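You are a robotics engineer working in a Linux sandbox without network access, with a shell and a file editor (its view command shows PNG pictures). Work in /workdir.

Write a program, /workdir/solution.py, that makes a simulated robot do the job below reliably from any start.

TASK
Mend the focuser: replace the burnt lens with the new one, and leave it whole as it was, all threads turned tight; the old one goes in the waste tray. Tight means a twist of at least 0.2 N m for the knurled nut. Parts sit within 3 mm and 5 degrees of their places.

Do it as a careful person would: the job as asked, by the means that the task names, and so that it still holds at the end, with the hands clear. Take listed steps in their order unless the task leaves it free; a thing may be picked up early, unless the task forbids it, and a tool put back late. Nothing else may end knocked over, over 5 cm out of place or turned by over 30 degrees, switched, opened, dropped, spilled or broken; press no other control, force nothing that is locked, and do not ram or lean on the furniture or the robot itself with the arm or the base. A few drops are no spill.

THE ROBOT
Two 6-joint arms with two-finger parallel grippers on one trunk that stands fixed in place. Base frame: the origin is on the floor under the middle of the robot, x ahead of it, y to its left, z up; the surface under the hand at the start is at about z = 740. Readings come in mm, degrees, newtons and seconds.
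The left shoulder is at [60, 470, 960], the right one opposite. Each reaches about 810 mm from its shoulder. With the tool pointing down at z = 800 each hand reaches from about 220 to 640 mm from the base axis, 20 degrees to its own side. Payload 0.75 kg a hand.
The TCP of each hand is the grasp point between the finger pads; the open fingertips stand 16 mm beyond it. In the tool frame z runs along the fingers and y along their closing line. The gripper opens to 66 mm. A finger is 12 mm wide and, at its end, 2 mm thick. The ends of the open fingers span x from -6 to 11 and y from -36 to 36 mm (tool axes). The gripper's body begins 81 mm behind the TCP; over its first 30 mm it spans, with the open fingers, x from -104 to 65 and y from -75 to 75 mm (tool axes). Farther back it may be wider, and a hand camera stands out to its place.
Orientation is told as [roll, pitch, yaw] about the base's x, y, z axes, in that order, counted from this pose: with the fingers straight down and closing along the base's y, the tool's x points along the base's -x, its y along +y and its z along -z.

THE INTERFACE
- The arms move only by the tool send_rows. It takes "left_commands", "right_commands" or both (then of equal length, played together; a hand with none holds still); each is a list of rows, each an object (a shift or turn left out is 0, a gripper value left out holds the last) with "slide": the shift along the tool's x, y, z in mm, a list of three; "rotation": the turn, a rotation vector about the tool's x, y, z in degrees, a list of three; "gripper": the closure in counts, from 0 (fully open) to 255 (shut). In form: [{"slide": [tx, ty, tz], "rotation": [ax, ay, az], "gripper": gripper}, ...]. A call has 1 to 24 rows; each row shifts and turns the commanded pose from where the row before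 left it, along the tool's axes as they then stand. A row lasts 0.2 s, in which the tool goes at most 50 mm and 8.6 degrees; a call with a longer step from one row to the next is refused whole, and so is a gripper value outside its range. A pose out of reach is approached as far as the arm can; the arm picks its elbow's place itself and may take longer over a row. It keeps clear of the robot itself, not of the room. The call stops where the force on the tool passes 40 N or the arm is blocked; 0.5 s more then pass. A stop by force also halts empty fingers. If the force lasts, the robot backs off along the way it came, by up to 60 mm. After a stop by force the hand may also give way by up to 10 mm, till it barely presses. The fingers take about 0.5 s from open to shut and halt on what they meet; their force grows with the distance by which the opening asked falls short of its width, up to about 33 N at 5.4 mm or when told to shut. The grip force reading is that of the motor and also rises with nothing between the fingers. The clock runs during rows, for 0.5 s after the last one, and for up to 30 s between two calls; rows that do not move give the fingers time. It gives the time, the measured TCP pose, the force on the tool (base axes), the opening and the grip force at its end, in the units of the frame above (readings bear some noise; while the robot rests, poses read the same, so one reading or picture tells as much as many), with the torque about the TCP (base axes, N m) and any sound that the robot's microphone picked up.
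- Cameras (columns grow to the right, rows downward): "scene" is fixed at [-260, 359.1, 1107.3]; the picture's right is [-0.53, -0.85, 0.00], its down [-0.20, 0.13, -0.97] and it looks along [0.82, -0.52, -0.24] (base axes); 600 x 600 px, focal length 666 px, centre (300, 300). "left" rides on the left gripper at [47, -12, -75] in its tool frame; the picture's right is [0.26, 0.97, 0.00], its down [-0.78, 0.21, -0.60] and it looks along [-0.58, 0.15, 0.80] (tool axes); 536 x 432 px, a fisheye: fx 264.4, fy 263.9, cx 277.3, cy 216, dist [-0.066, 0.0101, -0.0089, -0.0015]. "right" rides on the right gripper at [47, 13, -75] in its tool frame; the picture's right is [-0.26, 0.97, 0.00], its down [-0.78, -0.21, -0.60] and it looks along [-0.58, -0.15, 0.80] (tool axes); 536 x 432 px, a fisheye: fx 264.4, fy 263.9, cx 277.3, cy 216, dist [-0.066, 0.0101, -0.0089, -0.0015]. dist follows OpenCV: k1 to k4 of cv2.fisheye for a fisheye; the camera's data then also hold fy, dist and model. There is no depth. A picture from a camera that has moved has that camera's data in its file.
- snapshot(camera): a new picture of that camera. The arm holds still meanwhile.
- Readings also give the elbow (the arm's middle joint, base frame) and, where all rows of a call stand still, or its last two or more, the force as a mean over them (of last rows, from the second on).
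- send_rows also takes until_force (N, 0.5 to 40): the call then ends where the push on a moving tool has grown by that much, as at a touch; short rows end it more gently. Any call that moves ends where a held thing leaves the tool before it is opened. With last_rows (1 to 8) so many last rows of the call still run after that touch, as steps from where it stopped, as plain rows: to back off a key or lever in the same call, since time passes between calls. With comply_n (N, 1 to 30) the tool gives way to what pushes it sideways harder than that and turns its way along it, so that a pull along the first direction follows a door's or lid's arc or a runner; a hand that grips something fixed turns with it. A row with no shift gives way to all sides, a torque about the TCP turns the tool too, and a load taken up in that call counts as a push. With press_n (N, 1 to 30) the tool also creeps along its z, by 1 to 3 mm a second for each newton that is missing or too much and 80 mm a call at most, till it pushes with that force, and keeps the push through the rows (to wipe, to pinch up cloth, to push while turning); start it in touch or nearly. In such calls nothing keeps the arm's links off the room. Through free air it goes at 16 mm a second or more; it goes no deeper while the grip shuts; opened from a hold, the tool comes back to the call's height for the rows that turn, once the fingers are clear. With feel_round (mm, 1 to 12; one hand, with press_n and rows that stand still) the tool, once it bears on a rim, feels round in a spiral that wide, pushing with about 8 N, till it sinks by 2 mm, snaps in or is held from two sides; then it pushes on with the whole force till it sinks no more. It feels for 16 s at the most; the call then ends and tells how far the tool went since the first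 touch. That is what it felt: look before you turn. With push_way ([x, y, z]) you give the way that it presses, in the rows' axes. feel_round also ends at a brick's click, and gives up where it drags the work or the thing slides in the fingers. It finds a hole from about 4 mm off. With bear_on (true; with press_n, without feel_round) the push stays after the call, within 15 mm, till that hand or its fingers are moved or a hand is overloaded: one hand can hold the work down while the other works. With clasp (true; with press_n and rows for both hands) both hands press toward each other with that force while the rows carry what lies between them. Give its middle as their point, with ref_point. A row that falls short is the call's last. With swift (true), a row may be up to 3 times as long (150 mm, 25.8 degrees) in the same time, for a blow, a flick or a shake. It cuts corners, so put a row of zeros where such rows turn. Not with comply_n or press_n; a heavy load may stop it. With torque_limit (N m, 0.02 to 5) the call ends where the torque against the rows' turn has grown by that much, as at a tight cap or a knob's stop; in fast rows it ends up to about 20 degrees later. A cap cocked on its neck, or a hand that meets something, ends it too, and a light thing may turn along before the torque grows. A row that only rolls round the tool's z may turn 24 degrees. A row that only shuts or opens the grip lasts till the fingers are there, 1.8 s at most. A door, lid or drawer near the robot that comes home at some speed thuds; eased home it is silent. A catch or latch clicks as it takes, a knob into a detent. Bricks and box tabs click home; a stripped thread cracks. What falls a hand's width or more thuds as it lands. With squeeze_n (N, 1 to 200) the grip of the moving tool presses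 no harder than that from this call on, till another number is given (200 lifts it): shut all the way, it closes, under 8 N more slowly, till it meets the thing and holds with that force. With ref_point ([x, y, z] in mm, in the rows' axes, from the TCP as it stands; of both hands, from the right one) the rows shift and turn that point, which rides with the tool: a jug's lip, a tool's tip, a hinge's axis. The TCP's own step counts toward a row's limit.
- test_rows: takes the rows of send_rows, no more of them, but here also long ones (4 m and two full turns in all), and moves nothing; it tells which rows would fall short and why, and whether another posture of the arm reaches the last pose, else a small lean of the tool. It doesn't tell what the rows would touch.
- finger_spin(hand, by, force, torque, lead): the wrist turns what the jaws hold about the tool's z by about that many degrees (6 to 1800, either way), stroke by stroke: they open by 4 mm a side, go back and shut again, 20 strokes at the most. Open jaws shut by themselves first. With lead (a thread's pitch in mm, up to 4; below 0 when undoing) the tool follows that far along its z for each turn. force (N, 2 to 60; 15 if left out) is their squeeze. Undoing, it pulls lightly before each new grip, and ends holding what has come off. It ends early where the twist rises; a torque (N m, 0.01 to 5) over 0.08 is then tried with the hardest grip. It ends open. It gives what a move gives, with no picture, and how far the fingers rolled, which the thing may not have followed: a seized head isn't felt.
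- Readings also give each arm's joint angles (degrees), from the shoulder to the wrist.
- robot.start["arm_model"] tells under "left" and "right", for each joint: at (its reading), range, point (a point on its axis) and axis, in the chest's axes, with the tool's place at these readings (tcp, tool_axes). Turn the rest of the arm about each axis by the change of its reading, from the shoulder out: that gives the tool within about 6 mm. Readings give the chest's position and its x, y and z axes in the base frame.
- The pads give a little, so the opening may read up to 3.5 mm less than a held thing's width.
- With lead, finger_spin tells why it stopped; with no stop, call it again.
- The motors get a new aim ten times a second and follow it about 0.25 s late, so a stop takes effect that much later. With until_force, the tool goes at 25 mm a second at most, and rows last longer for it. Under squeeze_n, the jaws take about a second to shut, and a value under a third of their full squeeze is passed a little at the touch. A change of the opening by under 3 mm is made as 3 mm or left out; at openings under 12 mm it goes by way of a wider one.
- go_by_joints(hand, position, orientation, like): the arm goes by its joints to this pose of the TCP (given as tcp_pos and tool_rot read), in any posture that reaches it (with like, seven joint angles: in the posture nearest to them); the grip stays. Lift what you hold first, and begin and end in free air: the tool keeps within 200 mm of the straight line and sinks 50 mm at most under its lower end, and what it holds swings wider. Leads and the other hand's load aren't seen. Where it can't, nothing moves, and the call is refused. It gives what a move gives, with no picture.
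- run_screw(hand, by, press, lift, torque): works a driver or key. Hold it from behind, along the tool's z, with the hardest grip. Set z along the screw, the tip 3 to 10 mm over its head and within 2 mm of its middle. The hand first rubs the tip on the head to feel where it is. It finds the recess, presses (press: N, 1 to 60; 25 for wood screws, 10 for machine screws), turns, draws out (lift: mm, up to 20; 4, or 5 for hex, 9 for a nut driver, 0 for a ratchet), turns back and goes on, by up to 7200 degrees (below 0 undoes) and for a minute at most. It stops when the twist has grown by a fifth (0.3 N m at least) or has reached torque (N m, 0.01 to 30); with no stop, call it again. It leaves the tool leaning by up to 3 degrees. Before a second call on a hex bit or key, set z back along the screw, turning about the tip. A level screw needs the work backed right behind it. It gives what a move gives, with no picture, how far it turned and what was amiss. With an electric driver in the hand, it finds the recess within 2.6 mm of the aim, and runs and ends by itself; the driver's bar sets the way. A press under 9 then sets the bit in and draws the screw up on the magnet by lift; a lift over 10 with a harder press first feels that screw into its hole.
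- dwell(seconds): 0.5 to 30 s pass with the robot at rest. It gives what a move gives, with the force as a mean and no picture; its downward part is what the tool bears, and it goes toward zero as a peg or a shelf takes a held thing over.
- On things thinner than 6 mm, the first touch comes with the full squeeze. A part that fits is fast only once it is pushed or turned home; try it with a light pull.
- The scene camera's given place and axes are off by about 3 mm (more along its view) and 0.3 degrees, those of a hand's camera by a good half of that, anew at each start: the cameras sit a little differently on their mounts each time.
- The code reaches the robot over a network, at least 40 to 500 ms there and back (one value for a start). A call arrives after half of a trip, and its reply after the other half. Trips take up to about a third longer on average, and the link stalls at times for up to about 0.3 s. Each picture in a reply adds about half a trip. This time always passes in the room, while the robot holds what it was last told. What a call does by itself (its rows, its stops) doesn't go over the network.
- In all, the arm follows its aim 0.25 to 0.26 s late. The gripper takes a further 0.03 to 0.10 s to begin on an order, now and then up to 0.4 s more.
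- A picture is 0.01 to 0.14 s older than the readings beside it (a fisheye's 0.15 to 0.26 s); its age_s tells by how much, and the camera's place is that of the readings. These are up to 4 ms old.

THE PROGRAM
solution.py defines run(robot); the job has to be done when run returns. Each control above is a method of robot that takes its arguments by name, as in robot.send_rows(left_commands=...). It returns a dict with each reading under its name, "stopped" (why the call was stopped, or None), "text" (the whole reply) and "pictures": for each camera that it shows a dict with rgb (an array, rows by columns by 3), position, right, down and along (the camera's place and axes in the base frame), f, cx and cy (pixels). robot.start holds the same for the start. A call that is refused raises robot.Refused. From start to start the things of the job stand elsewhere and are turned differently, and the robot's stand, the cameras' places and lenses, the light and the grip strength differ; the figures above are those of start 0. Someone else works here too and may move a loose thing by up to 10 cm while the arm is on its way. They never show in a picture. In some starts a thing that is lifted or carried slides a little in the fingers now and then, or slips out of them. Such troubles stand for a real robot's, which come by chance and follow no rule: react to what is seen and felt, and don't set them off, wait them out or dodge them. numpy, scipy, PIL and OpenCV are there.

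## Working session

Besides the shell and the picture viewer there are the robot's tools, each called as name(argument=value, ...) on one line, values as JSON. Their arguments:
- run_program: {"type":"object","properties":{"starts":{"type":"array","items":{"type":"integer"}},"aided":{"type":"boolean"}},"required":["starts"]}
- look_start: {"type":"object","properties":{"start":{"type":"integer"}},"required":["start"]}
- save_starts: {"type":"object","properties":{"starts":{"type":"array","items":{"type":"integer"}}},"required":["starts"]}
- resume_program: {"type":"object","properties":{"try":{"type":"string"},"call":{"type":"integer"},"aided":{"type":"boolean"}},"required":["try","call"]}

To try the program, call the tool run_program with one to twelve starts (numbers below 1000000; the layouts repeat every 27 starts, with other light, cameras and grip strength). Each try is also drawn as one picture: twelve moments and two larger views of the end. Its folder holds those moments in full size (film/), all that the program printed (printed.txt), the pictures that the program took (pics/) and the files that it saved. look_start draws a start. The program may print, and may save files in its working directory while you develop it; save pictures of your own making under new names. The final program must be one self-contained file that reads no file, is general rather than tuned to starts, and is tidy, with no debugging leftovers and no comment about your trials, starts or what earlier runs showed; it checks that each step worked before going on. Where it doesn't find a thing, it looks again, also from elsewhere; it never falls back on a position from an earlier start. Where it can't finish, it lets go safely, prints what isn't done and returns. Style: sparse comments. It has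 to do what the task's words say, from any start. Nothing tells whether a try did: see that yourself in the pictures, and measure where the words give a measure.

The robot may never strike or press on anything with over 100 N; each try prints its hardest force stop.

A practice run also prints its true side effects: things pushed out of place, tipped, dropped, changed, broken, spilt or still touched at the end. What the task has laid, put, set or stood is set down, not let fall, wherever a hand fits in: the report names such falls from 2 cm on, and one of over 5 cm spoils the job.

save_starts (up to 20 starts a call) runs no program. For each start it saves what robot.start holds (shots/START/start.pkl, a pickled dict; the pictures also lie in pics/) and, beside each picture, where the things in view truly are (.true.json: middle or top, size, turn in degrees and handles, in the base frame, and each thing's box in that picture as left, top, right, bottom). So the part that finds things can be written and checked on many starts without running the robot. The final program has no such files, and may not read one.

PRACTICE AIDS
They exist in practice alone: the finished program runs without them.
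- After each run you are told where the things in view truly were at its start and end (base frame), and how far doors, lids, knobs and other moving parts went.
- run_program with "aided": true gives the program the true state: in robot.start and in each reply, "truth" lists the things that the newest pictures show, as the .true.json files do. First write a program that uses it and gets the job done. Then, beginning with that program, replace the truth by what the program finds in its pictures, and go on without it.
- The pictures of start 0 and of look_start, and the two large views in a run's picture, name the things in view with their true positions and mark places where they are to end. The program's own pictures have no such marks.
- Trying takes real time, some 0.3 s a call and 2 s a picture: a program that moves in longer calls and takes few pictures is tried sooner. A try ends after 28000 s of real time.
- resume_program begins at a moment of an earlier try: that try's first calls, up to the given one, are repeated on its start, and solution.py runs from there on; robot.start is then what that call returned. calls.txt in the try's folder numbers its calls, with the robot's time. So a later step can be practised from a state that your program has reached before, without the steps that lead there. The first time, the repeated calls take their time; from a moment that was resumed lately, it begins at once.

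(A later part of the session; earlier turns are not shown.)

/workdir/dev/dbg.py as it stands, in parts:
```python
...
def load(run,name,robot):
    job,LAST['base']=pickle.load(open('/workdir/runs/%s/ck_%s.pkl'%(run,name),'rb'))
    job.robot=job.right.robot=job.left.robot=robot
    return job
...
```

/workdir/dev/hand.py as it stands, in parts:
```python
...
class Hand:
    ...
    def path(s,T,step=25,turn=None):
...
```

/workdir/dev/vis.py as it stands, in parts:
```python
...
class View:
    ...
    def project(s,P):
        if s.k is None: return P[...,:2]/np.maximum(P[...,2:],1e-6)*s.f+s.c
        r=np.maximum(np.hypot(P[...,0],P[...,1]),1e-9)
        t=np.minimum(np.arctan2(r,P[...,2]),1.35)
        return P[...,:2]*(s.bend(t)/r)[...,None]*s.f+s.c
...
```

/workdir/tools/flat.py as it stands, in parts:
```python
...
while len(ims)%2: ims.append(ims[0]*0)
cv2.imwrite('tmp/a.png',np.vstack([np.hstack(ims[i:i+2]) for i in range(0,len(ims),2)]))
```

run_program(starts=[0,1,15,25,17,21], aided=true)

```text
start 0: the program ran to its end; ended at 74 s after 40 calls; force stops 0; side effects: none; picture: runs/014_start0/film.png
truly, at the start (base frame, mm): service stand middle [530.0, -252.0, 805.0], turned -89.0 degrees; collimator middle [528.0, -254.0, 774.0], turned -89.0 degrees; spacer block middle [529.0, -253.0, 793.0], turned -89.0 degrees; lens middle [492.0, -330.0, 752.0], turned -43.0 degrees; cover glass middle [531.0, -250.0, 828.0], turned -89.0 degrees; nozzle plate middle [532.0, -248.0, 852.0], turned -89.0 degrees; knurled nut middle [531.0, -202.0, 851.0], turned -89.0 degrees; knurled nut middle [533.0, -293.0, 859.0], turned -89.0 degrees; burnt lens middle [530.0, -251.0, 812.0], turned -89.0 degrees; waste tray top [397.0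, 6.0, 744.0], turned 107.0 degrees; waste tray middle [397.0, 6.0, 755.0], turned 107.0 degrees; cylinder barrel middle [245.0, 290.0, 765.0], turned -81.0 degrees
truly, at the end (base frame, mm): service stand middle [560.0, -186.0, 805.0], turned -88.0 degrees; collimator middle [559.0, -188.0, 774.0], turned -88.0 degrees; spacer block middle [560.0, -186.0, 793.0], turned -88.0 degrees; lens middle [523.0, -264.0, 752.0], turned -42.0 degrees; cover glass middle [561.0, -184.0, 828.0], turned -88.0 degrees; nozzle plate middle [562.0, -182.0, 852.0], turned -88.0 degrees; knurled nut middle [561.0, -136.0, 851.0], turned -88.0 degrees; knurled nut middle [564.0, -227.0, 859.0], turned -88.0 degrees; burnt lens middle [560.0, -185.0, 812.0], turned -88.0 degrees; waste tray top [397.0, 6.0, 744.0], turned 107.0 degrees; cylinder barrel middle [245.0, 290.0, 765.0], turned -81.0 degrees; waste tray middle [397.0, 6.0, 755.0], turned 107.0 degrees; leaflet middle [776.0, 34.0, 873.0], turned -81.0 degrees
0.01] [-0.23 -1.84 -1.17  0.22  1.3  -0.29] 47.3 [([529.0, -252.0, 805.0], -89.0, 5)] [([491.0, -330.0, 752.0], -42.0, 10)]
15 [-4.4 -1.4  1.2] [ -5.3  -3.2 -25.2] [ 0.24 -0.37  0.08] [-0.24 -2.12 -1.55  0.19  0.95 -0.14] 47.5 [([526.0, -254.0, 805.0], -89.0, 5)] [([488.0, -332.0, 752.0], -42.0, 10)]
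20 [-5.3 -1.5  2. ] [10.2  5.5 -9.2] [ 0.07  0.23 -0.01] [-0.29 -2.9  -0.06  0.27 -0.18 -0.37] 47.3 [([525.0, -253.0, 805.0], -89.0, 6)] [([488.0, -332.0, 752.0], -42.0, 10)]
25 [-7.5 -2.8  2.8] [ -5.3  -2.5 -28.2] [ 0.3  -0.32  0.03] [-0.16 -3.12 -1.43 -0.01  0.3  -0.14] 47.5 [([523.0, -254.0, 805.0], -89.0, 5)] [([486.0, -332.0, 752.0], -42.0, 10)]
30 [-8.1 -4.7  4.3] [ -6.1  -2.8 -29.5] [ 0.32 -0.28 -0.03] [-0.09 -3.48 -1.48 -0.06  0.11  0.02] 47.5 [([522.0, -256.0, 806.0], -89.0, 5)] [([484.0, -333.0, 752.0], -42.0, 9)]
35 [-8.9 -4.4  4.7] [  0.8   0.4 -27.8] [ 0.08 -0.3   0.09] [ 0.06 -3.75 -1.92  0.08  0.64  0.17] 47.5 [([521.0, -256.0, 806.0], -89.0, 5)] [([484.0, -333.0, 752.0], -42.0, 9)]
40 [-10.   -3.5   6.9] [  4.9   1.2 -28.5] [-0.02 -0.04 -0.03] [ 0.   -4.12 -1.81  0.04  0.41 -0.02] 47.5 [([520.0, -254.0, 808.0], -89.0, 4)] [([482.0, -330.0, 752.0], -42.0, 9)]
25 [ 2.4 17.8  6.7] [-12.3  -6.8 -27.3] [ 0.24 -0.32 -0.02] 47.5 [([533.0, -233.0, 807.0], -89.0, 4)] [([495.0, -310.0, 752.0], -42.0, 9)]
50 [13.6 37.9  5.2] [-10.4  -6.8 -23.9] [0.09 0.08 0.03] 47.3 [([544.0, -214.0, 805.0], -89.0, 5)] [([506.0, -292.0, 752.0], -43.0, 10)]
75 [25.6 61.6  5.7] [-16.2 -10.2 -24.4] [ 0.12 -0.1   0.01] 47.3 [([556.0, -190.0, 805.0], -89.0, 5)] [([518.0, -268.0, 752.0], -43.0, 10)]
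30 [25.9 64.5  5.7] [  1.7   1.  -15.8] [ 0.13 -3.63  0.49  0.14 -1.15  0.03] [([556.0, -187.0, 805.0], -89.0, 5)] [([518.0, -266.0, 752.0], -43.0, 10)]
20 [26.2 65.2  5.5] [ 8.3  4.3 -3.3] [ 0.02 -2.68  0.52  0.14 -1.42 -0.19] [([557.0, -187.0, 805.0], -89.0, 6)] [([519.0, -265.0, 752.0], -42.0, 10)]
10 [27.1 65.4  5.5] [4.2 3.1 1.9] [-0.14 -2.    1.12  0.08 -2.15  0.05] [([557.0, -186.0, 805.0], -89.0, 5)] [([520.0, -265.0, 752.0], -42.0, 10)]
5 [27.6 65.6  5.4] [2.8 2.  4.8] [-0.15 -1.35  0.81 -0.16 -1.98  0.47] [([558.0, -186.0, 805.0], -89.0, 6)] [([521.0, -265.0, 752.0], -42.0, 10)]
0 [28.1 66.   5.4] [-4.9 -2.6  1.7] [-0.16 -0.31  0.57 -0.26 -1.87  0.56] [([559.0, -186.0, 805.0], -89.0, 6)] [([522.0, -264.0, 752.0], -42.0, 10)]
-5 [29.3 66.1  4.7] [-5.6 -2.9 17.9] [-0.16  2.44 -0.09 -0.1  -1.23  0.45] [([560.0, -186.0, 805.0], -89.0, 5)] [([523.0, -264.0, 752.0], -42.0, 10)]

start 1: the program ran to its end; ended at 66 s after 38 calls; force stops 0; side effects: none; picture: runs/014_start1/film.png
truly, at the start (base frame, mm): service stand middle [525.0, -254.0, 807.0], turned -55.0 degrees; collimator middle [529.0, -253.0, 776.0], turned -55.0 degrees; spacer block middle [527.0, -253.0, 795.0], turned -55.0 degrees; lens middle [585.0, -302.0, 748.0], turned -68.0 degrees; cover glass middle [522.0, -254.0, 830.0], turned -55.0 degrees; nozzle plate middle [519.0, -255.0, 853.0], turned -55.0 degrees; knurled nut middle [492.0, -217.0, 854.0], turned -55.0 degrees; knurled nut middle [544.0, -293.0, 859.0], turned -55.0 degrees; burnt lens middle [524.0, -254.0, 814.0], turned -55.0 degrees; waste tray top [410.0, -64.0, 744.0], turned -178.0 degrees; waste tray middle [410.0, -64.0, 755.0], turned -178.0 degrees; cylinder barrel middle [245.0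, 240.0, 765.0], turned -81.0 degrees
truly, at the end (base frame, mm): service stand middle [466.0, -217.0, 803.0], turned -55.0 degrees; collimator middle [468.0, -218.0, 773.0], turned -55.0 degrees; spacer block middle [467.0, -218.0, 792.0], turned -55.0 degrees; lens middle [585.0, -302.0, 748.0], turned -68.0 degrees; cover glass middle [465.0, -216.0, 826.0], turned -55.0 degrees; nozzle plate middle [464.0, -215.0, 850.0], turned -55.0 degrees; knurled nut middle [437.0, -177.0, 850.0], turned -55.0 degrees; knurled nut middle [489.0, -253.0, 857.0], turned -55.0 degrees; burnt lens middle [466.0, -217.0, 810.0], turned -55.0 degrees; waste tray top [409.0, -59.0, 744.0], turned -176.0 degrees; waste tray middle [409.0, -59.0, 755.0], turned -176.0 degrees; cylinder barrel middle [245.0, 240.0, 765.0], turned -81.0 degrees; leaflet middle [771.0, -39.0, 873.0], turned -87.0 degrees
.34 -0.23] 47.4 [([524.0, -255.0, 807.0], -55.0, 7)] [([585.0, -302.0, 748.0], -68.0, 0)]
15 [-5.4 -2.2  0.3] [ -1.1   0.5 -23.5] [ 0.05 -0.44  0.04] [-0.2  -2.31 -1.45  0.2   0.72 -0.27] 47.4 [([519.0, -257.0, 807.0], -55.0, 6)] [([585.0, -302.0, 748.0], -68.0, 0)]
20 [-3.4  0.5  3.3] [ -7.   -1.7 -18.2] [ 0.36 -0.8   0.06] [-0.35 -0.09 -1.52  0.12  1.62 -0.07] 47.4 [([518.0, -257.0, 809.0], -55.0, 4)] [([585.0, -302.0, 748.0], -68.0, 0)]
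25 [-5.4 -2.3  4.1] [ -2.2   0.1 -26.2] [ 0.26 -0.3   0.05] [-0.09 -2.82 -1.79 -0.15  1.29  0.13] 47.4 [([515.0, -260.0, 809.0], -55.0, 4)] [([585.0, -302.0, 748.0], -68.0, 0)]
30 [-7.3 -4.3  6.1] [ -6.   -1.8 -28.7] [ 0.15 -0.21 -0.03] [ 0.07 -3.09 -1.94  0.    0.86 -0.05] 47.4 [([512.0, -262.0, 811.0], -55.0, 3)] [([585.0, -302.0, 748.0], -68.0, 0)]
35 [-7.3 -3.3  8.6] [ -4.6  -2.3 -31.4] [ 0.08 -0.19 -0.01] [ 0.2  -3.47 -1.76  0.03  0.81 -0.25] 47.4 [([512.0, -261.0, 813.0], -55.0, 3)] [([585.0, -302.0, 748.0], -68.0, 0)]
40 [-8.3 -4.   9.9] [ -2.7  -1.5 -31.3] [ 0.14 -0.23 -0.05] [ 0.15 -3.78 -1.98 -0.09  0.85 -0.34] 47.4 [([511.0, -262.0, 814.0], -55.0, 3)] [([585.0, -302.0, 748.0], -68.0, 0)]
25 [-17.7   1.5   3.6] [ 17.1  -0.1 -14.8] [ 0.44 -0.48  0.12] 47.7 [([504.0, -259.0, 808.0], -55.0, 8)] [([585.0, -302.0, 748.0], -68.0, 0)]
50 [-37.   22.1   1.3] [ 16.7   3.6 -21.3] [ 0.27 -0.59 -0.21] 48.0 [([484.0, -237.0, 805.0], -57.0, 6)] [([585.0, -302.0, 748.0], -68.0, 0)]
75 [-56.3  39.5   0.5] [ 18.9   5.7 -20.2] [ 0.35 -0.79 -0.25] 48.0 [([464.0, -219.0, 804.0], -58.0, 5)] [([585.0, -302.0, 748.0], -68.0, 0)]
30 [-56.8  40.3   0.1] [  8.7   0.2 -22.2] [ 0.72 -4.27 -0.75  1.24  0.18 -1.22] [([464.0, -218.0, 803.0], -57.0, 5)] [([585.0, -302.0, 748.0], -68.0, 0)]
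20 [-55.7  41.3   0.5] [  3.3  -1.7 -15.6] [ 0.72 -3.4  -0.69  1.18 -0.72 -0.73] [([465.0, -217.0, 803.0], -56.0, 5)] [([585.0, -302.0, 748.0], -68.0, 0)]
10 [-55.5  41.4   0.8] [ 6.1 -1.4 -5.9] [ 0.72 -1.93 -0.21  1.18 -0.66 -0.56] [([465.0, -217.0, 803.0], -56.0, 5)] [([585.0, -302.0, 748.0], -68.0, 0)]
5 [-54.2  42.3   0.9] [-0.5 -5.4 -4.1] [ 0.71 -1.36 -1.04  1.2  -0.61 -0.09] [([467.0, -216.0, 803.0], -56.0, 5)] [([585.0, -302.0, 748.0], -68.0, 0)]
0 [-54.1  42.5   0.9] [-10.6 -13.    5.1] [ 0.69  1.48 -0.78  1.2  -1.21  0.12] [([467.0, -216.0, 803.0], -55.0, 5)] [([585.0, -302.0, 748.0], -68.0, 0)]
-5 [-53.7  42.7   0.7] [-14.1 -13.5  15.4] [ 0.7   1.87 -0.46  1.21 -1.82  0.26] [([467.0, -216.0, 803.0], -55.0, 5)] [([585.0, -302.0, 748.0], -68.0, 0)]

start 15: the program ran to its end; ended at 68 s after 42 calls; force stops 0; side effects: none; picture: runs/014_start15/film.png
truly, at the start (base frame, mm): service stand middle [496.0, -287.0, 797.0], turned -86.0 degrees; collimator middle [497.0, -287.0, 766.0], turned -86.0 degrees; spacer block middle [496.0, -287.0, 785.0], turned -86.0 degrees; lens middle [566.0, -350.0, 751.0], turned -75.0 degrees; cover glass middle [496.0, -287.0, 820.0], turned -86.0 degrees; nozzle plate middle [496.0, -287.0, 844.0], turned -86.0 degrees; knurled nut middle [492.0, -241.0, 847.0], turned -86.0 degrees; knurled nut middle [499.0, -333.0, 847.0], turned -86.0 degrees; burnt lens middle [496.0, -287.0, 804.0], turned -86.0 degrees; waste tray top [569.0, 13.0, 744.0], turned -95.0 degrees; cylinder barrel middle [345.0, 240.0, 765.0], turned -81.0 degrees; waste tray middle [569.0, 13.0, 755.0], turned -95.0 degrees
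truly, at the end (base frame, mm): service stand middle [443.0, -254.0, 799.0], turned -85.0 degrees; collimator middle [444.0, -254.0, 768.0], turned -85.0 degrees; spacer block middle [444.0, -254.0, 787.0], turned -85.0 degrees; lens middle [515.0, -321.0, 754.0], turned -94.0 degrees; cover glass middle [442.0, -254.0, 822.0], turned -85.0 degrees; nozzle plate middle [441.0, -254.0, 845.0], turned -85.0 degrees; knurled nut middle [437.0, -209.0, 849.0], turned -85.0 degrees; knurled nut middle [445.0, -300.0, 849.0], turned -85.0 degrees; burnt lens middle [443.0, -254.0, 806.0], turned -85.0 degrees; waste tray top [569.0, 13.0, 744.0], turned -95.0 degrees; cylinder barrel middle [345.0, 240.0, 765.0], turned -81.0 degrees; waste tray middle [569.0, 13.0, 755.0], turned -95.0 degrees; leaflet middle [842.0, -161.0, 873.0], turned -71.0 degrees
, -86.0, 0)] [([562.0, -353.0, 751.0], -79.0, 5)]
10 [-7.8  0.4  0.9] [ -1.9   1.2 -14.8] [ 0.04 -0.38 -0.05] [-0.41 -1.99 -1.02 -0.53 -0.39 -0.39] 47.4 [([487.0, -287.0, 798.0], -86.0, 1)] [([556.0, -353.0, 751.0], -81.0, 5)]
15 [-10.2   1.4   1.5] [ -3.7   0.7 -18.4] [ 0.15 -0.15 -0.07] [-0.6  -2.43 -1.2  -0.62 -0.54 -0.22] 47.4 [([485.0, -287.0, 799.0], -85.0, 1)] [([553.0, -353.0, 751.0], -83.0, 4)]
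20 [-10.3   1.1   4.1] [ -3.7   1.8 -18.3] [ 0.09 -0.5  -0.01] [-0.69 -2.61 -1.38 -0.32 -0.52 -0.33] 47.5 [([485.0, -287.0, 801.0], -85.0, 1)] [([555.0, -355.0, 754.0], -93.0, 6)]
25 [-10.5  -0.8   4.9] [  0.6   2.  -25.5] [ 0.27 -0.26  0.08] [-0.44 -3.04 -1.54 -0.44  0.1   0.4 ] 47.5 [([485.0, -289.0, 801.0], -85.0, 1)] [([555.0, -356.0, 754.0], -93.0, 6)]
30 [-12.1  -2.7   5.8] [ -4.3  -0.8 -30.2] [ 0.38 -0.38  0.02] [-0.37 -3.39 -1.81 -0.23  0.05  0.17] 47.6 [([483.0, -291.0, 802.0], -85.0, 1)] [([553.0, -358.0, 753.0], -94.0, 5)]
35 [-12.8  -4.1   7.5] [ -1.9  -0.4 -29. ] [ 0.19 -0.12 -0.01] [-0.25 -3.81 -1.79 -0.23 -0.18  0.1 ] 47.5 [([482.0, -292.0, 803.0], -85.0, 2)] [([550.0, -360.0, 753.0], -94.0, 5)]
40 [-11.8  -4.8  10.6] [ -1.3   0.2 -33.3] [ 0.31 -0.2   0.02] [-0.12 -4.22 -1.47 -0.22 -0.4   0.03] 47.5 [([482.0, -293.0, 806.0], -86.0, 3)] [([548.0, -361.0, 754.0], -94.0, 6)]
25 [-20.2  -2.5   5.9] [ 21.3  -2.9 -17.5] [ 0.06 -0.05  0.22] 47.9 [([476.0, -292.0, 799.0], -86.0, 2)] [([547.0, -361.0, 755.0], -94.0, 7)]
50 [-37.1  12.9   6. ] [ 25.4  -0.6 -15.4] [-0.15  0.22  0.01] 47.9 [([460.0, -276.0, 799.0], -86.0, 2)] [([531.0, -345.0, 754.0], -95.0, 6)]
75 [-56.3  32.    6.2] [ 22.2   2.  -17.1] [-0.2  -0.25 -0.09] 47.9 [([442.0, -257.0, 799.0], -87.0, 2)] [([511.0, -327.0, 754.0], -96.0, 6)]
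30 [-56.8  32.2   6.3] [ 15.2  -1.3 -17.9] [ 1.58 -3.93 -0.12  1.46 -0.81 -0.72] [([441.0, -257.0, 799.0], -87.0, 2)] [([511.0, -326.0, 754.0], -96.0, 7)]
20 [-56.   33.6   7. ] [10.  -5.8 -9.7] [ 1.43 -2.58 -0.04  1.59 -1.16 -0.57] [([442.0, -256.0, 799.0], -86.0, 2)] [([512.0, -325.0, 754.0], -95.0, 7)]
10 [-55.5  34.1   6.8] [ 6.3 -7.3 -3.8] [ 1.47 -1.3  -0.05  1.46 -1.58  0.09] [([442.0, -255.0, 799.0], -85.0, 2)] [([514.0, -323.0, 754.0], -94.0, 7)]
5 [-54.8  35.1   6.5] [ -8.6 -15.7   7.7] [ 1.38  1.55 -0.68  1.52 -1.99  0.15] [([443.0, -254.0, 799.0], -85.0, 2)] [([515.0, -322.0, 754.0], -94.0, 7)]
0 [-53.2  36.6   6.6] [ -6.8 -13.6  18.8] [ 1.34  2.04 -0.24  1.48 -2.2   0.04] [([444.0, -253.0, 799.0], -85.0, 2)] [([515.0, -321.0, 755.0], -94.0, 8)]

start 25: the program ran to its end; ended at 64 s after 40 calls; force stops 0; side effects: none; picture: runs/014_start25/film.png
truly, at the start (base frame, mm): service stand middle [408.0, -119.0, 799.0], turned -63.0 degrees; collimator middle [409.0, -118.0, 768.0], turned -63.0 degrees; spacer block middle [408.0, -119.0, 787.0], turned -63.0 degrees; lens middle [470.0, -163.0, 753.0], turned -74.0 degrees; cover glass middle [407.0, -119.0, 822.0], turned -63.0 degrees; nozzle plate middle [406.0, -120.0, 846.0], turned -63.0 degrees; knurled nut middle [385.0, -79.0, 849.0], turned -63.0 degrees; knurled nut middle [427.0, -161.0, 849.0], turned -63.0 degrees; burnt lens middle [407.0, -119.0, 806.0], turned -63.0 degrees; waste tray top [458.0, 160.0, 744.0], turned -59.0 degrees; waste tray middle [458.0, 160.0, 755.0], turned -59.0 degrees; cylinder barrel middle [245.0, 390.0, 765.0], turned -81.0 degrees
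truly, at the end (base frame, mm): service stand middle [339.0, -74.0, 799.0], turned -63.0 degrees; collimator middle [340.0, -73.0, 768.0], turned -63.0 degrees; spacer block middle [339.0, -73.0, 787.0], turned -63.0 degrees; lens middle [407.0, -120.0, 753.0], turned -69.0 degrees; cover glass middle [338.0, -74.0, 822.0], turned -63.0 degrees; nozzle plate middle [337.0, -75.0, 846.0], turned -63.0 degrees; knurled nut middle [316.0, -34.0, 849.0], turned -63.0 degrees; knurled nut middle [358.0, -116.0, 849.0], turned -63.0 degrees; burnt lens middle [339.0, -74.0, 806.0], turned -63.0 degrees; waste tray top [458.0, 160.0, 744.0], turned -59.0 degrees; cylinder barrel middle [245.0, 390.0, 765.0], turned -81.0 degrees; waste tray middle [458.0, 160.0, 755.0], turned -59.0 degrees
11 -0.81 -0.25  0.34  0.49] 47.4 [([402.0, -119.0, 799.0], -62.0, 2)] [([466.0, -163.0, 753.0], -72.0, 6)]
15 [-6.4 -3.   1.3] [ -6.3  -2.1 -14.8] [ 0.32 -0.08  0.12] [-0.34 -2.5  -0.98 -0.47 -0.11  0.68] 47.6 [([399.0, -121.0, 800.0], -62.0, 2)] [([462.0, -165.0, 752.0], -72.0, 5)]
20 [-5.  -6.5  9.2] [ -8.6  -7.8 -29.4] [ 0.11 -0.13  0.05] [-0.11 -1.7  -1.84  0.32  0.33  0.18] 47.4 [([399.0, -125.0, 807.0], -63.0, 2)] [([459.0, -170.0, 757.0], -72.0, 3)]
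25 [-6.5 -7.2  9.3] [ -6.6  -7.3 -28.8] [0.08 0.01 0.01] [ 0.01 -2.17 -2.03  0.13  0.39  0.12] 47.4 [([397.0, -126.0, 808.0], -63.0, 2)] [([457.0, -172.0, 757.0], -72.0, 4)]
30 [-6.3 -7.2 11.8] [ -6.1  -7.1 -30.6] [ 0.19 -0.15  0.03] [ 0.18 -2.54 -1.88  0.04  0.34  0.33] 47.4 [([397.0, -126.0, 810.0], -63.0, 3)] [([457.0, -172.0, 759.0], -71.0, 4)]
35 [-6.1 -7.3 14.3] [ -6.1  -5.3 -30.2] [ 0.23 -0.07  0.  ] [ 0.17 -2.95 -1.67  0.06  0.17  0.32] 47.4 [([397.0, -127.0, 813.0], -63.0, 3)] [([458.0, -173.0, 762.0], -71.0, 4)]
40 [-7.5 -7.8 14.8] [ -4.   -5.3 -31.6] [ 0.21 -0.1   0.03] [ 0.15 -3.33 -1.95  0.15  0.33  0.22] 47.4 [([395.0, -127.0, 813.0], -63.0, 3)] [([456.0, -174.0, 762.0], -71.0, 4)]
25 [-23.8   8.4  13. ] [  5.7   4.8 -29. ] [-0.09  0.04  0.05] 47.4 [([379.0, -110.0, 811.0], -63.0, 3)] [([440.0, -157.0, 760.0], -71.0, 4)]
50 [-45.9  21.8  10.8] [  3.5   3.3 -30.3] [ 0.12 -0.01  0.01] 47.4 [([356.0, -97.0, 809.0], -63.0, 3)] [([417.0, -145.0, 758.0], -70.0, 5)]
75 [-67.3  33.7   7.5] [  0.4  -0.3 -31.8] [ 0.17 -0.07  0.04] 47.4 [([334.0, -86.0, 806.0], -63.0, 4)] [([395.0, -134.0, 755.0], -70.0, 5)]
30 [-64.9  37.    5.3] [  1.6   2.9 -29.3] [ 0.07 -3.69 -1.23  0.43  0.11  0.3 ] [([337.0, -82.0, 804.0], -63.0, 3)] [([399.0, -129.0, 752.0], -70.0, 4)]
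20 [-64.9  39.7   4.1] [  0.4   3.1 -19.5] [-0.1  -2.88 -0.83  0.12 -0.24  0.21] [([338.0, -79.0, 802.0], -63.0, 2)] [([401.0, -126.0, 752.0], -70.0, 4)]
10 [-66.4  40.5   3.5] [-1.   4.4 -6.7] [-0.5  -1.71 -0.03  0.12 -0.71 -0.05] [([337.0, -78.0, 802.0], -63.0, 1)] [([401.0, -125.0, 752.0], -70.0, 4)]
5 [-62.9  42.5   2.7] [-1.8  0.9 -9.4] [-0.24 -1.28 -0.79  0.12 -0.11  0.09] [([341.0, -75.0, 801.0], -63.0, 1)] [([406.0, -122.0, 752.0], -70.0, 4)]
0 [-64.9  45.1   1.8] [-8.3 -3.6  6.2] [-0.53  1.47 -0.56 -0.22 -0.41 -0.07] [([339.0, -73.0, 800.0], -63.0, 1)] [([405.0, -121.0, 753.0], -70.0, 6)]
-5 [-65.3  46.    0.9] [-7.6 -2.5 13. ] [-0.71  1.89  0.4  -0.18 -0.7  -0.34] [([340.0, -73.0, 799.0], -63.0, 2)] [([407.0, -121.0, 754.0], -70.0, 7)]

start 17: the program ran to its end; ended at 66 s after 38 calls; force stops 0; side effects: none; picture: runs/014_start17/film.png
truly, at the start (base frame, mm): service stand middle [517.0, -183.0, 797.0], turned -23.0 degrees; collimator middle [517.0, -183.0, 766.0], turned -23.0 degrees; spacer block middle [517.0, -183.0, 785.0], turned -23.0 degrees; lens middle [607.0, -190.0, 750.0], turned -68.0 degrees; cover glass middle [516.0, -183.0, 820.0], turned -23.0 degrees; nozzle plate middle [516.0, -183.0, 844.0], turned -23.0 degrees; knurled nut middle [474.0, -165.0, 847.0], turned -23.0 degrees; knurled nut middle [559.0, -201.0, 847.0], turned -23.0 degrees; burnt lens middle [516.0, -183.0, 804.0], turned -23.0 degrees; waste tray top [510.0, 180.0, 744.0], turned -90.0 degrees; cylinder barrel middle [245.0, 240.0, 765.0], turned -81.0 degrees; waste tray middle [510.0, 180.0, 755.0], turned -90.0 degrees
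truly, at the end (base frame, mm): service stand middle [448.0, -192.0, 797.0], turned -23.0 degrees; collimator middle [448.0, -192.0, 766.0], turned -23.0 degrees; spacer block middle [448.0, -192.0, 785.0], turned -23.0 degrees; lens middle [542.0, -198.0, 750.0], turned -70.0 degrees; cover glass middle [448.0, -192.0, 820.0], turned -23.0 degrees; nozzle plate middle [448.0, -192.0, 843.0], turned -23.0 degrees; knurled nut middle [406.0, -174.0, 847.0], turned -23.0 degrees; knurled nut middle [490.0, -210.0, 847.0], turned -23.0 degrees; burnt lens middle [448.0, -192.0, 804.0], turned -23.0 degrees; waste tray top [510.0, 180.0, 744.0], turned -90.0 degrees; cylinder barrel middle [245.0, 240.0, 765.0], turned -81.0 degrees; leaflet middle [831.0, -129.0, 873.0], turned -84.0 degrees; waste tray middle [510.0, 180.0, 755.0], turned -90.0 degrees
 -184.0, 797.0], -23.0, 0)] [([607.0, -190.0, 751.0], -68.0, 5)]
10 [-2.3 -0.2  0.6] [  0.4   1.  -18.5] [ 0.46 -0.4  -0.01] [-0.03 -1.89 -1.04 -0.24  0.86  0.24] 47.6 [([514.0, -184.0, 797.0], -23.0, 0)] [([606.0, -190.0, 751.0], -68.0, 5)]
15 [-5.9 -3.6  1.7] [-12.   -6.  -27.7] [ 0.16 -0.15  0.01] [-0.14 -2.15 -1.33 -0.18  0.01  0.62] 47.6 [([510.0, -188.0, 798.0], -23.0, 1)] [([602.0, -193.0, 750.0], -68.0, 5)]
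20 [-7.  -4.3  2. ] [ -4.4  -2.4 -29. ] [ 0.16 -0.11 -0.02] [-0.1  -2.54 -1.54 -0.06  0.12  0.21] 47.6 [([509.0, -189.0, 798.0], -22.0, 1)] [([601.0, -194.0, 750.0], -68.0, 4)]
25 [-8.1 -5.7  2.9] [ -6.9  -4.2 -28.4] [ 0.15  0.02 -0.04] [ 0.08 -2.92 -1.64 -0.19 -0.05  0.34] 47.6 [([507.0, -190.0, 799.0], -22.0, 2)] [([599.0, -196.0, 750.0], -68.0, 4)]
30 [-7.9 -4.8  6.7] [-10.1  -5.7 -30.4] [ 0.19 -0.1  -0.03] [ 0.18 -3.2  -1.36 -0.22 -0.19  0.19] 47.6 [([507.0, -190.0, 803.0], -23.0, 2)] [([599.0, -195.0, 752.0], -69.0, 3)]
35 [-8.4 -5.   5. ] [ -3.1  -1.  -29.6] [ 0.08 -0.17 -0.01] [ 0.09 -3.75 -1.68 -0.01  0.34  0.09] 47.6 [([506.0, -190.0, 801.0], -23.0, 3)] [([598.0, -196.0, 750.0], -69.0, 2)]
40 [-9.6 -5.   7.5] [ -6.2  -4.2 -32. ] [ 0.1  -0.15 -0.02] [-0.01 -4.01 -1.71 -0.11  0.13  0.17] 47.6 [([505.0, -190.0, 803.0], -23.0, 3)] [([596.0, -196.0, 751.0], -69.0, 1)]
25 [-19.6  -9.6   2. ] [ 32.2  14.4 -12.3] [ 0.21  0.08 -0.16] 47.6 [([497.0, -194.0, 797.0], -23.0, 0)] [([591.0, -200.0, 750.0], -70.0, 4)]
50 [-43.1 -11.2   2.5] [ 29.6   8.5 -17.3] [ 0.58 -0.29 -0.37] 47.6 [([473.0, -196.0, 797.0], -25.0, 0)] [([567.0, -204.0, 750.0], -71.0, 4)]
75 [-66.4  -9.8   2.8] [ 31.2   8.6 -15.6] [ 0.69 -0.36 -0.39] 47.6 [([451.0, -195.0, 797.0], -25.0, 0)] [([544.0, -204.0, 750.0], -72.0, 4)]
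30 [-69.3  -8.2   3. ] [ 18.9   4.4 -19.8] [ 1.67 -4.33  0.3   0.9   0.3  -0.24] [([448.0, -193.0, 797.0], -24.0, 0)] [([542.0, -200.0, 750.0], -70.0, 4)]
20 [-69.8  -8.1   3.2] [ 15.4   2.  -14.2] [ 1.54 -2.77 -0.29  1.14  0.46 -0.32] [([448.0, -193.0, 797.0], -24.0, 0)] [([542.0, -200.0, 750.0], -70.0, 4)]
10 [-69.5  -7.6   3.3] [  3.1  -7.1 -12.9] [ 1.52 -1.89 -0.61  1.17 -0.78 -0.21] [([448.0, -192.0, 797.0], -24.0, 0)] [([542.0, -199.0, 750.0], -70.0, 4)]
5 [-69.3  -7.3   3.2] [ 6.1 -6.  -1. ] [ 1.5  -1.26 -0.04  1.16 -0.89 -0.05] [([448.0, -192.0, 797.0], -24.0, 0)] [([542.0, -198.0, 750.0], -70.0, 4)]
0 [-69.1  -7.1   2.8] [ -0.2 -10.8  16.5] [ 1.46  1.66  0.    1.27 -1.2   0.18] [([448.0, -192.0, 797.0], -23.0, 0)] [([542.0, -198.0, 750.0], -70.0, 4)]

start 21: the program crashed; ended at 46 s after 25 calls; force stops 0; side effects: lh nozzle is still touched; picture: runs/014_start21/film.png
truly, at the start (base frame, mm): service stand middle [535.0, -231.0, 800.0], turned -74.0 degrees; collimator middle [533.0, -231.0, 769.0], turned -74.0 degrees; spacer block middle [534.0, -231.0, 788.0], turned -74.0 degrees; lens middle [495.0, -298.0, 754.0], turned -104.0 degrees; cover glass middle [536.0, -230.0, 823.0], turned -74.0 degrees; nozzle plate middle [538.0, -230.0, 846.0], turned -74.0 degrees; knurled nut middle [525.0, -186.0, 850.0], turned -74.0 degrees; knurled nut middle [551.0, -274.0, 850.0], turned -74.0 degrees; burnt lens middle [535.0, -230.0, 807.0], turned -74.0 degrees; waste tray top [505.0, -17.0, 744.0], turned 167.0 degrees; waste tray middle [505.0, -17.0, 755.0], turned 167.0 degrees; cylinder barrel middle [295.0, 240.0, 765.0], turned -81.0 degrees; leaflet middle [770.0, -58.0, 873.0], turned -93.0 degrees
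truly, at the end (base frame, mm): service stand middle [551.0, -192.0, 800.0], turned -74.0 degrees; collimator middle [549.0, -193.0, 769.0], turned -74.0 degrees; spacer block middle [550.0, -192.0, 788.0], turned -74.0 degrees; lens middle [511.0, -261.0, 754.0], turned -103.0 degrees; cover glass middle [552.0, -192.0, 823.0], turned -74.0 degrees; nozzle plate middle [553.0, -192.0, 846.0], turned -74.0 degrees; knurled nut middle [540.0, -148.0, 850.0], turned -74.0 degrees; knurled nut middle [565.0, -236.0, 850.0], turned -74.0 degrees; burnt lens middle [551.0, -192.0, 807.0], turned -74.0 degrees; waste tray top [505.0, -16.0, 744.0], turned 167.0 degrees; waste tray middle [505.0, -16.0, 755.0], turned 167.0 degrees; leaflet middle [770.0, -58.0, 873.0], turned -93.0 degrees; cylinder barrel middle [295.0, 240.0, 765.0], turned -81.0 degrees
], -74.0, 3)]
  see 4 stand 0.69 [ 531.58 -231.11  743.24] -74.4 tilt [3.21 0.86] moved [0.3  0.36 0.26]
5 [-1.   0.1  0.9] [  0.7  -0.1 -19.3] [ 0.18 -0.26  0.01] [ 0.08 -1.54 -0.64 -0.11  0.44 -0.09] 47.5 [([535.0, -231.0, 800.0], -74.0, 3)] [([495.0, -298.0, 754.0], -103.0, 6)]
10 [-1.9 -0.4  1.2] [ -3.2  -1.8 -23.2] [ 0.38 -0.56  0.01] [-0.11 -1.84 -1.02 -0.08  0.82 -0.  ] 47.5 [([534.0, -231.0, 800.0], -74.0, 3)] [([494.0, -298.0, 754.0], -103.0, 6)]
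15 [-5.7 -3.1  2. ] [ -5.6  -3.  -27.7] [ 0.18 -0.06  0.  ] [-0.11 -2.28 -1.08 -0.2  -0.2  -0.02] 47.5 [([529.0, -234.0, 800.0], -74.0, 4)] [([488.0, -301.0, 756.0], -103.0, 7)]
20 [-7.  -2.8  1.7] [11.4  6.5 -7.3] [-0.3   0.79 -0.04] [ 0.1  -2.98  0.08 -0.19 -0.94 -0.18] 47.5 [([529.0, -233.0, 800.0], -74.0, 3)] [([489.0, -301.0, 754.0], -103.0, 6)]
25 [-6.6 -2.7  2. ] [ -8.9  -4.5 -30.4] [ 0.3  -0.25  0.01] [-0.03 -3.26 -1.23 -0.28 -0.06 -0.1 ] 47.5 [([530.0, -233.0, 800.0], -74.0, 2)] [([491.0, -301.0, 754.0], -103.0, 6)]
30 [-8.3 -4.6  3.2] [ -1.5  -0.3 -29.3] [ 0.18 -0.05 -0.01] [ 0.02 -3.66 -1.25 -0.25 -0.18  0.14] 47.5 [([527.0, -235.0, 801.0], -74.0, 3)] [([488.0, -303.0, 755.0], -103.0, 6)]
35 [-9.2 -5.1  3.2] [ -1.9  -1.2 -30.7] [ 0.17 -0.13  0.03] [ 0.2  -4.13 -1.39 -0.16 -0.1   0.23] 47.5 [([526.0, -236.0, 801.0], -74.0, 3)] [([487.0, -304.0, 755.0], -103.0, 6)]
40 [-9.9 -4.1  5.8] [ -3.5  -1.5 -31.7] [ 0.23 -0.27  0.02] [ 0.09 -4.42 -1.34 -0.23 -0.15  0.14] 47.5 [([525.0, -235.0, 803.0], -74.0, 3)] [([486.0, -304.0, 758.0], -103.0, 6)]
25 [ 2.  17.2  3.7] [-13.9  -7.8 -29.4] [ 0.31 -0.29 -0.02] 47.5 [([537.0, -213.0, 801.0], -74.0, 2)] [([498.0, -282.0, 755.0], -103.0, 5)]
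50 [15.4 38.5  2.5] [-15.   -7.8 -27.8] [ 0.35 -0.17  0.01] 47.5 [([551.0, -192.0, 800.0], -74.0, 3)] [([511.0, -261.0, 754.0], -103.0, 6)]
Traceback (most recent call last):
  File "solution.py", line 20, in run
    h.move(pose(out*u)@raised(L,40),step=8,free=False); print(u,h.pose[:3,3]-P[:3,3],h.force,h.torque,h.width,truth('stand'),truth('lens')[:1])
    ~~~~~~^^^^^^^^^^^^^^^^^^^^^^^^^^^^^^^^^^^^^^^^^^^^
  File "/workdir/dev/hand.py", line 86, in move
    if qs is None: raise Trouble('a place is out of reach')
                   ^^^^^^^^^^^^^^^^^^^^^^^^^^^^^^^^^^^^^^^^
hand.Trouble: a place is out of reach
```

```bash
cd /workdir; for s in 0 1 15 25 17 21; do grep -h calibrated runs/014_start$s/printed.txt | cut -c1-150; done; python3 - <<'E'
import sys;sys.path.insert(0,'/workdir/dev')
from hand import *
rows=[]
for s in (0,1,15,25,17,21):
    L=pickle.load(open('runs/014_start%d/log.pkl'%s,'rb')); looks=[l for l in L if l[0]=='look']
    tr=[l for l in L if l[0]=='rows'][0][2]['truth']; c=[t for t in tr if t['name']=='lens'][0]['centre']; row=[]
    for l in looks[:5]:
        v=View(l[3]); uv=v.project(app(inv(v.T),c)); u0=int(np.clip(uv[0]-85,0,536-170)); v0=int(np.clip(uv[1]-70,0,432-140))
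        im=cv2.resize(v.rgb[v0:v0+140,u0:u0+170,::-1],None,fx=2,fy=2,interpolation=cv2.INTER_CUBIC); im=(255*(im/255.)**.7).astype(np.uint8)
        cv2.putText(im,str(s),(3,15),0,.6,(0,0,255),2); row.append(im)
    rows.append(np.hstack(row))
cv2.imwrite('tmp/a.png',np.vstack(rows))
E
```

```text
calibrated [-1.62 -0.21  5.35  0.11  0.14] [   0.    526.93 -255.64  749.15] [-4.58  2.51] -90.17143893081834 9.3
calibrated [-0.49 -1.47  1.3  -0.07  0.01] [  -0.    532.72 -252.54  751.2 ] [ 1.79 -7.79] -55.22145390252424 3.9
calibrated [-2.42  0.35 -0.34 -0.04  0.1 ] [   0.    494.63 -286.29  740.53] [ 0.08 -0.14] -85.74804566398126 8.6
calibrated [-2.5   0.48 -0.36 -0.04  0.09] [  -0.45  494.17 -286.56  740.  ] [ 0. -0.] -85.77475023397946 8.7
calibrated [ 2.44  0.55 -4.8   0.    0.04] [  -0.    414.13 -123.87  740.93] [ 0.48 -2.5 ] -63.53754635976948 16.3
calibrated [-2.94  0.46  2.4   0.02  0.06] [  -0.    513.94 -182.16  741.23] [-0.01  0.48] -23.948621590557188 21.9
calibrated [-2.95  0.    2.24  0.01  0.07] [  -1.41  515.55 -182.2   740.  ] [-0.  0.] -24.094381835662027 22.4
calibrated [-1.19  0.41  0.64  0.05  0.07] [   0.    531.28 -231.47  742.98] [-0.82  3.23] -74.25420748559482 4.7
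```

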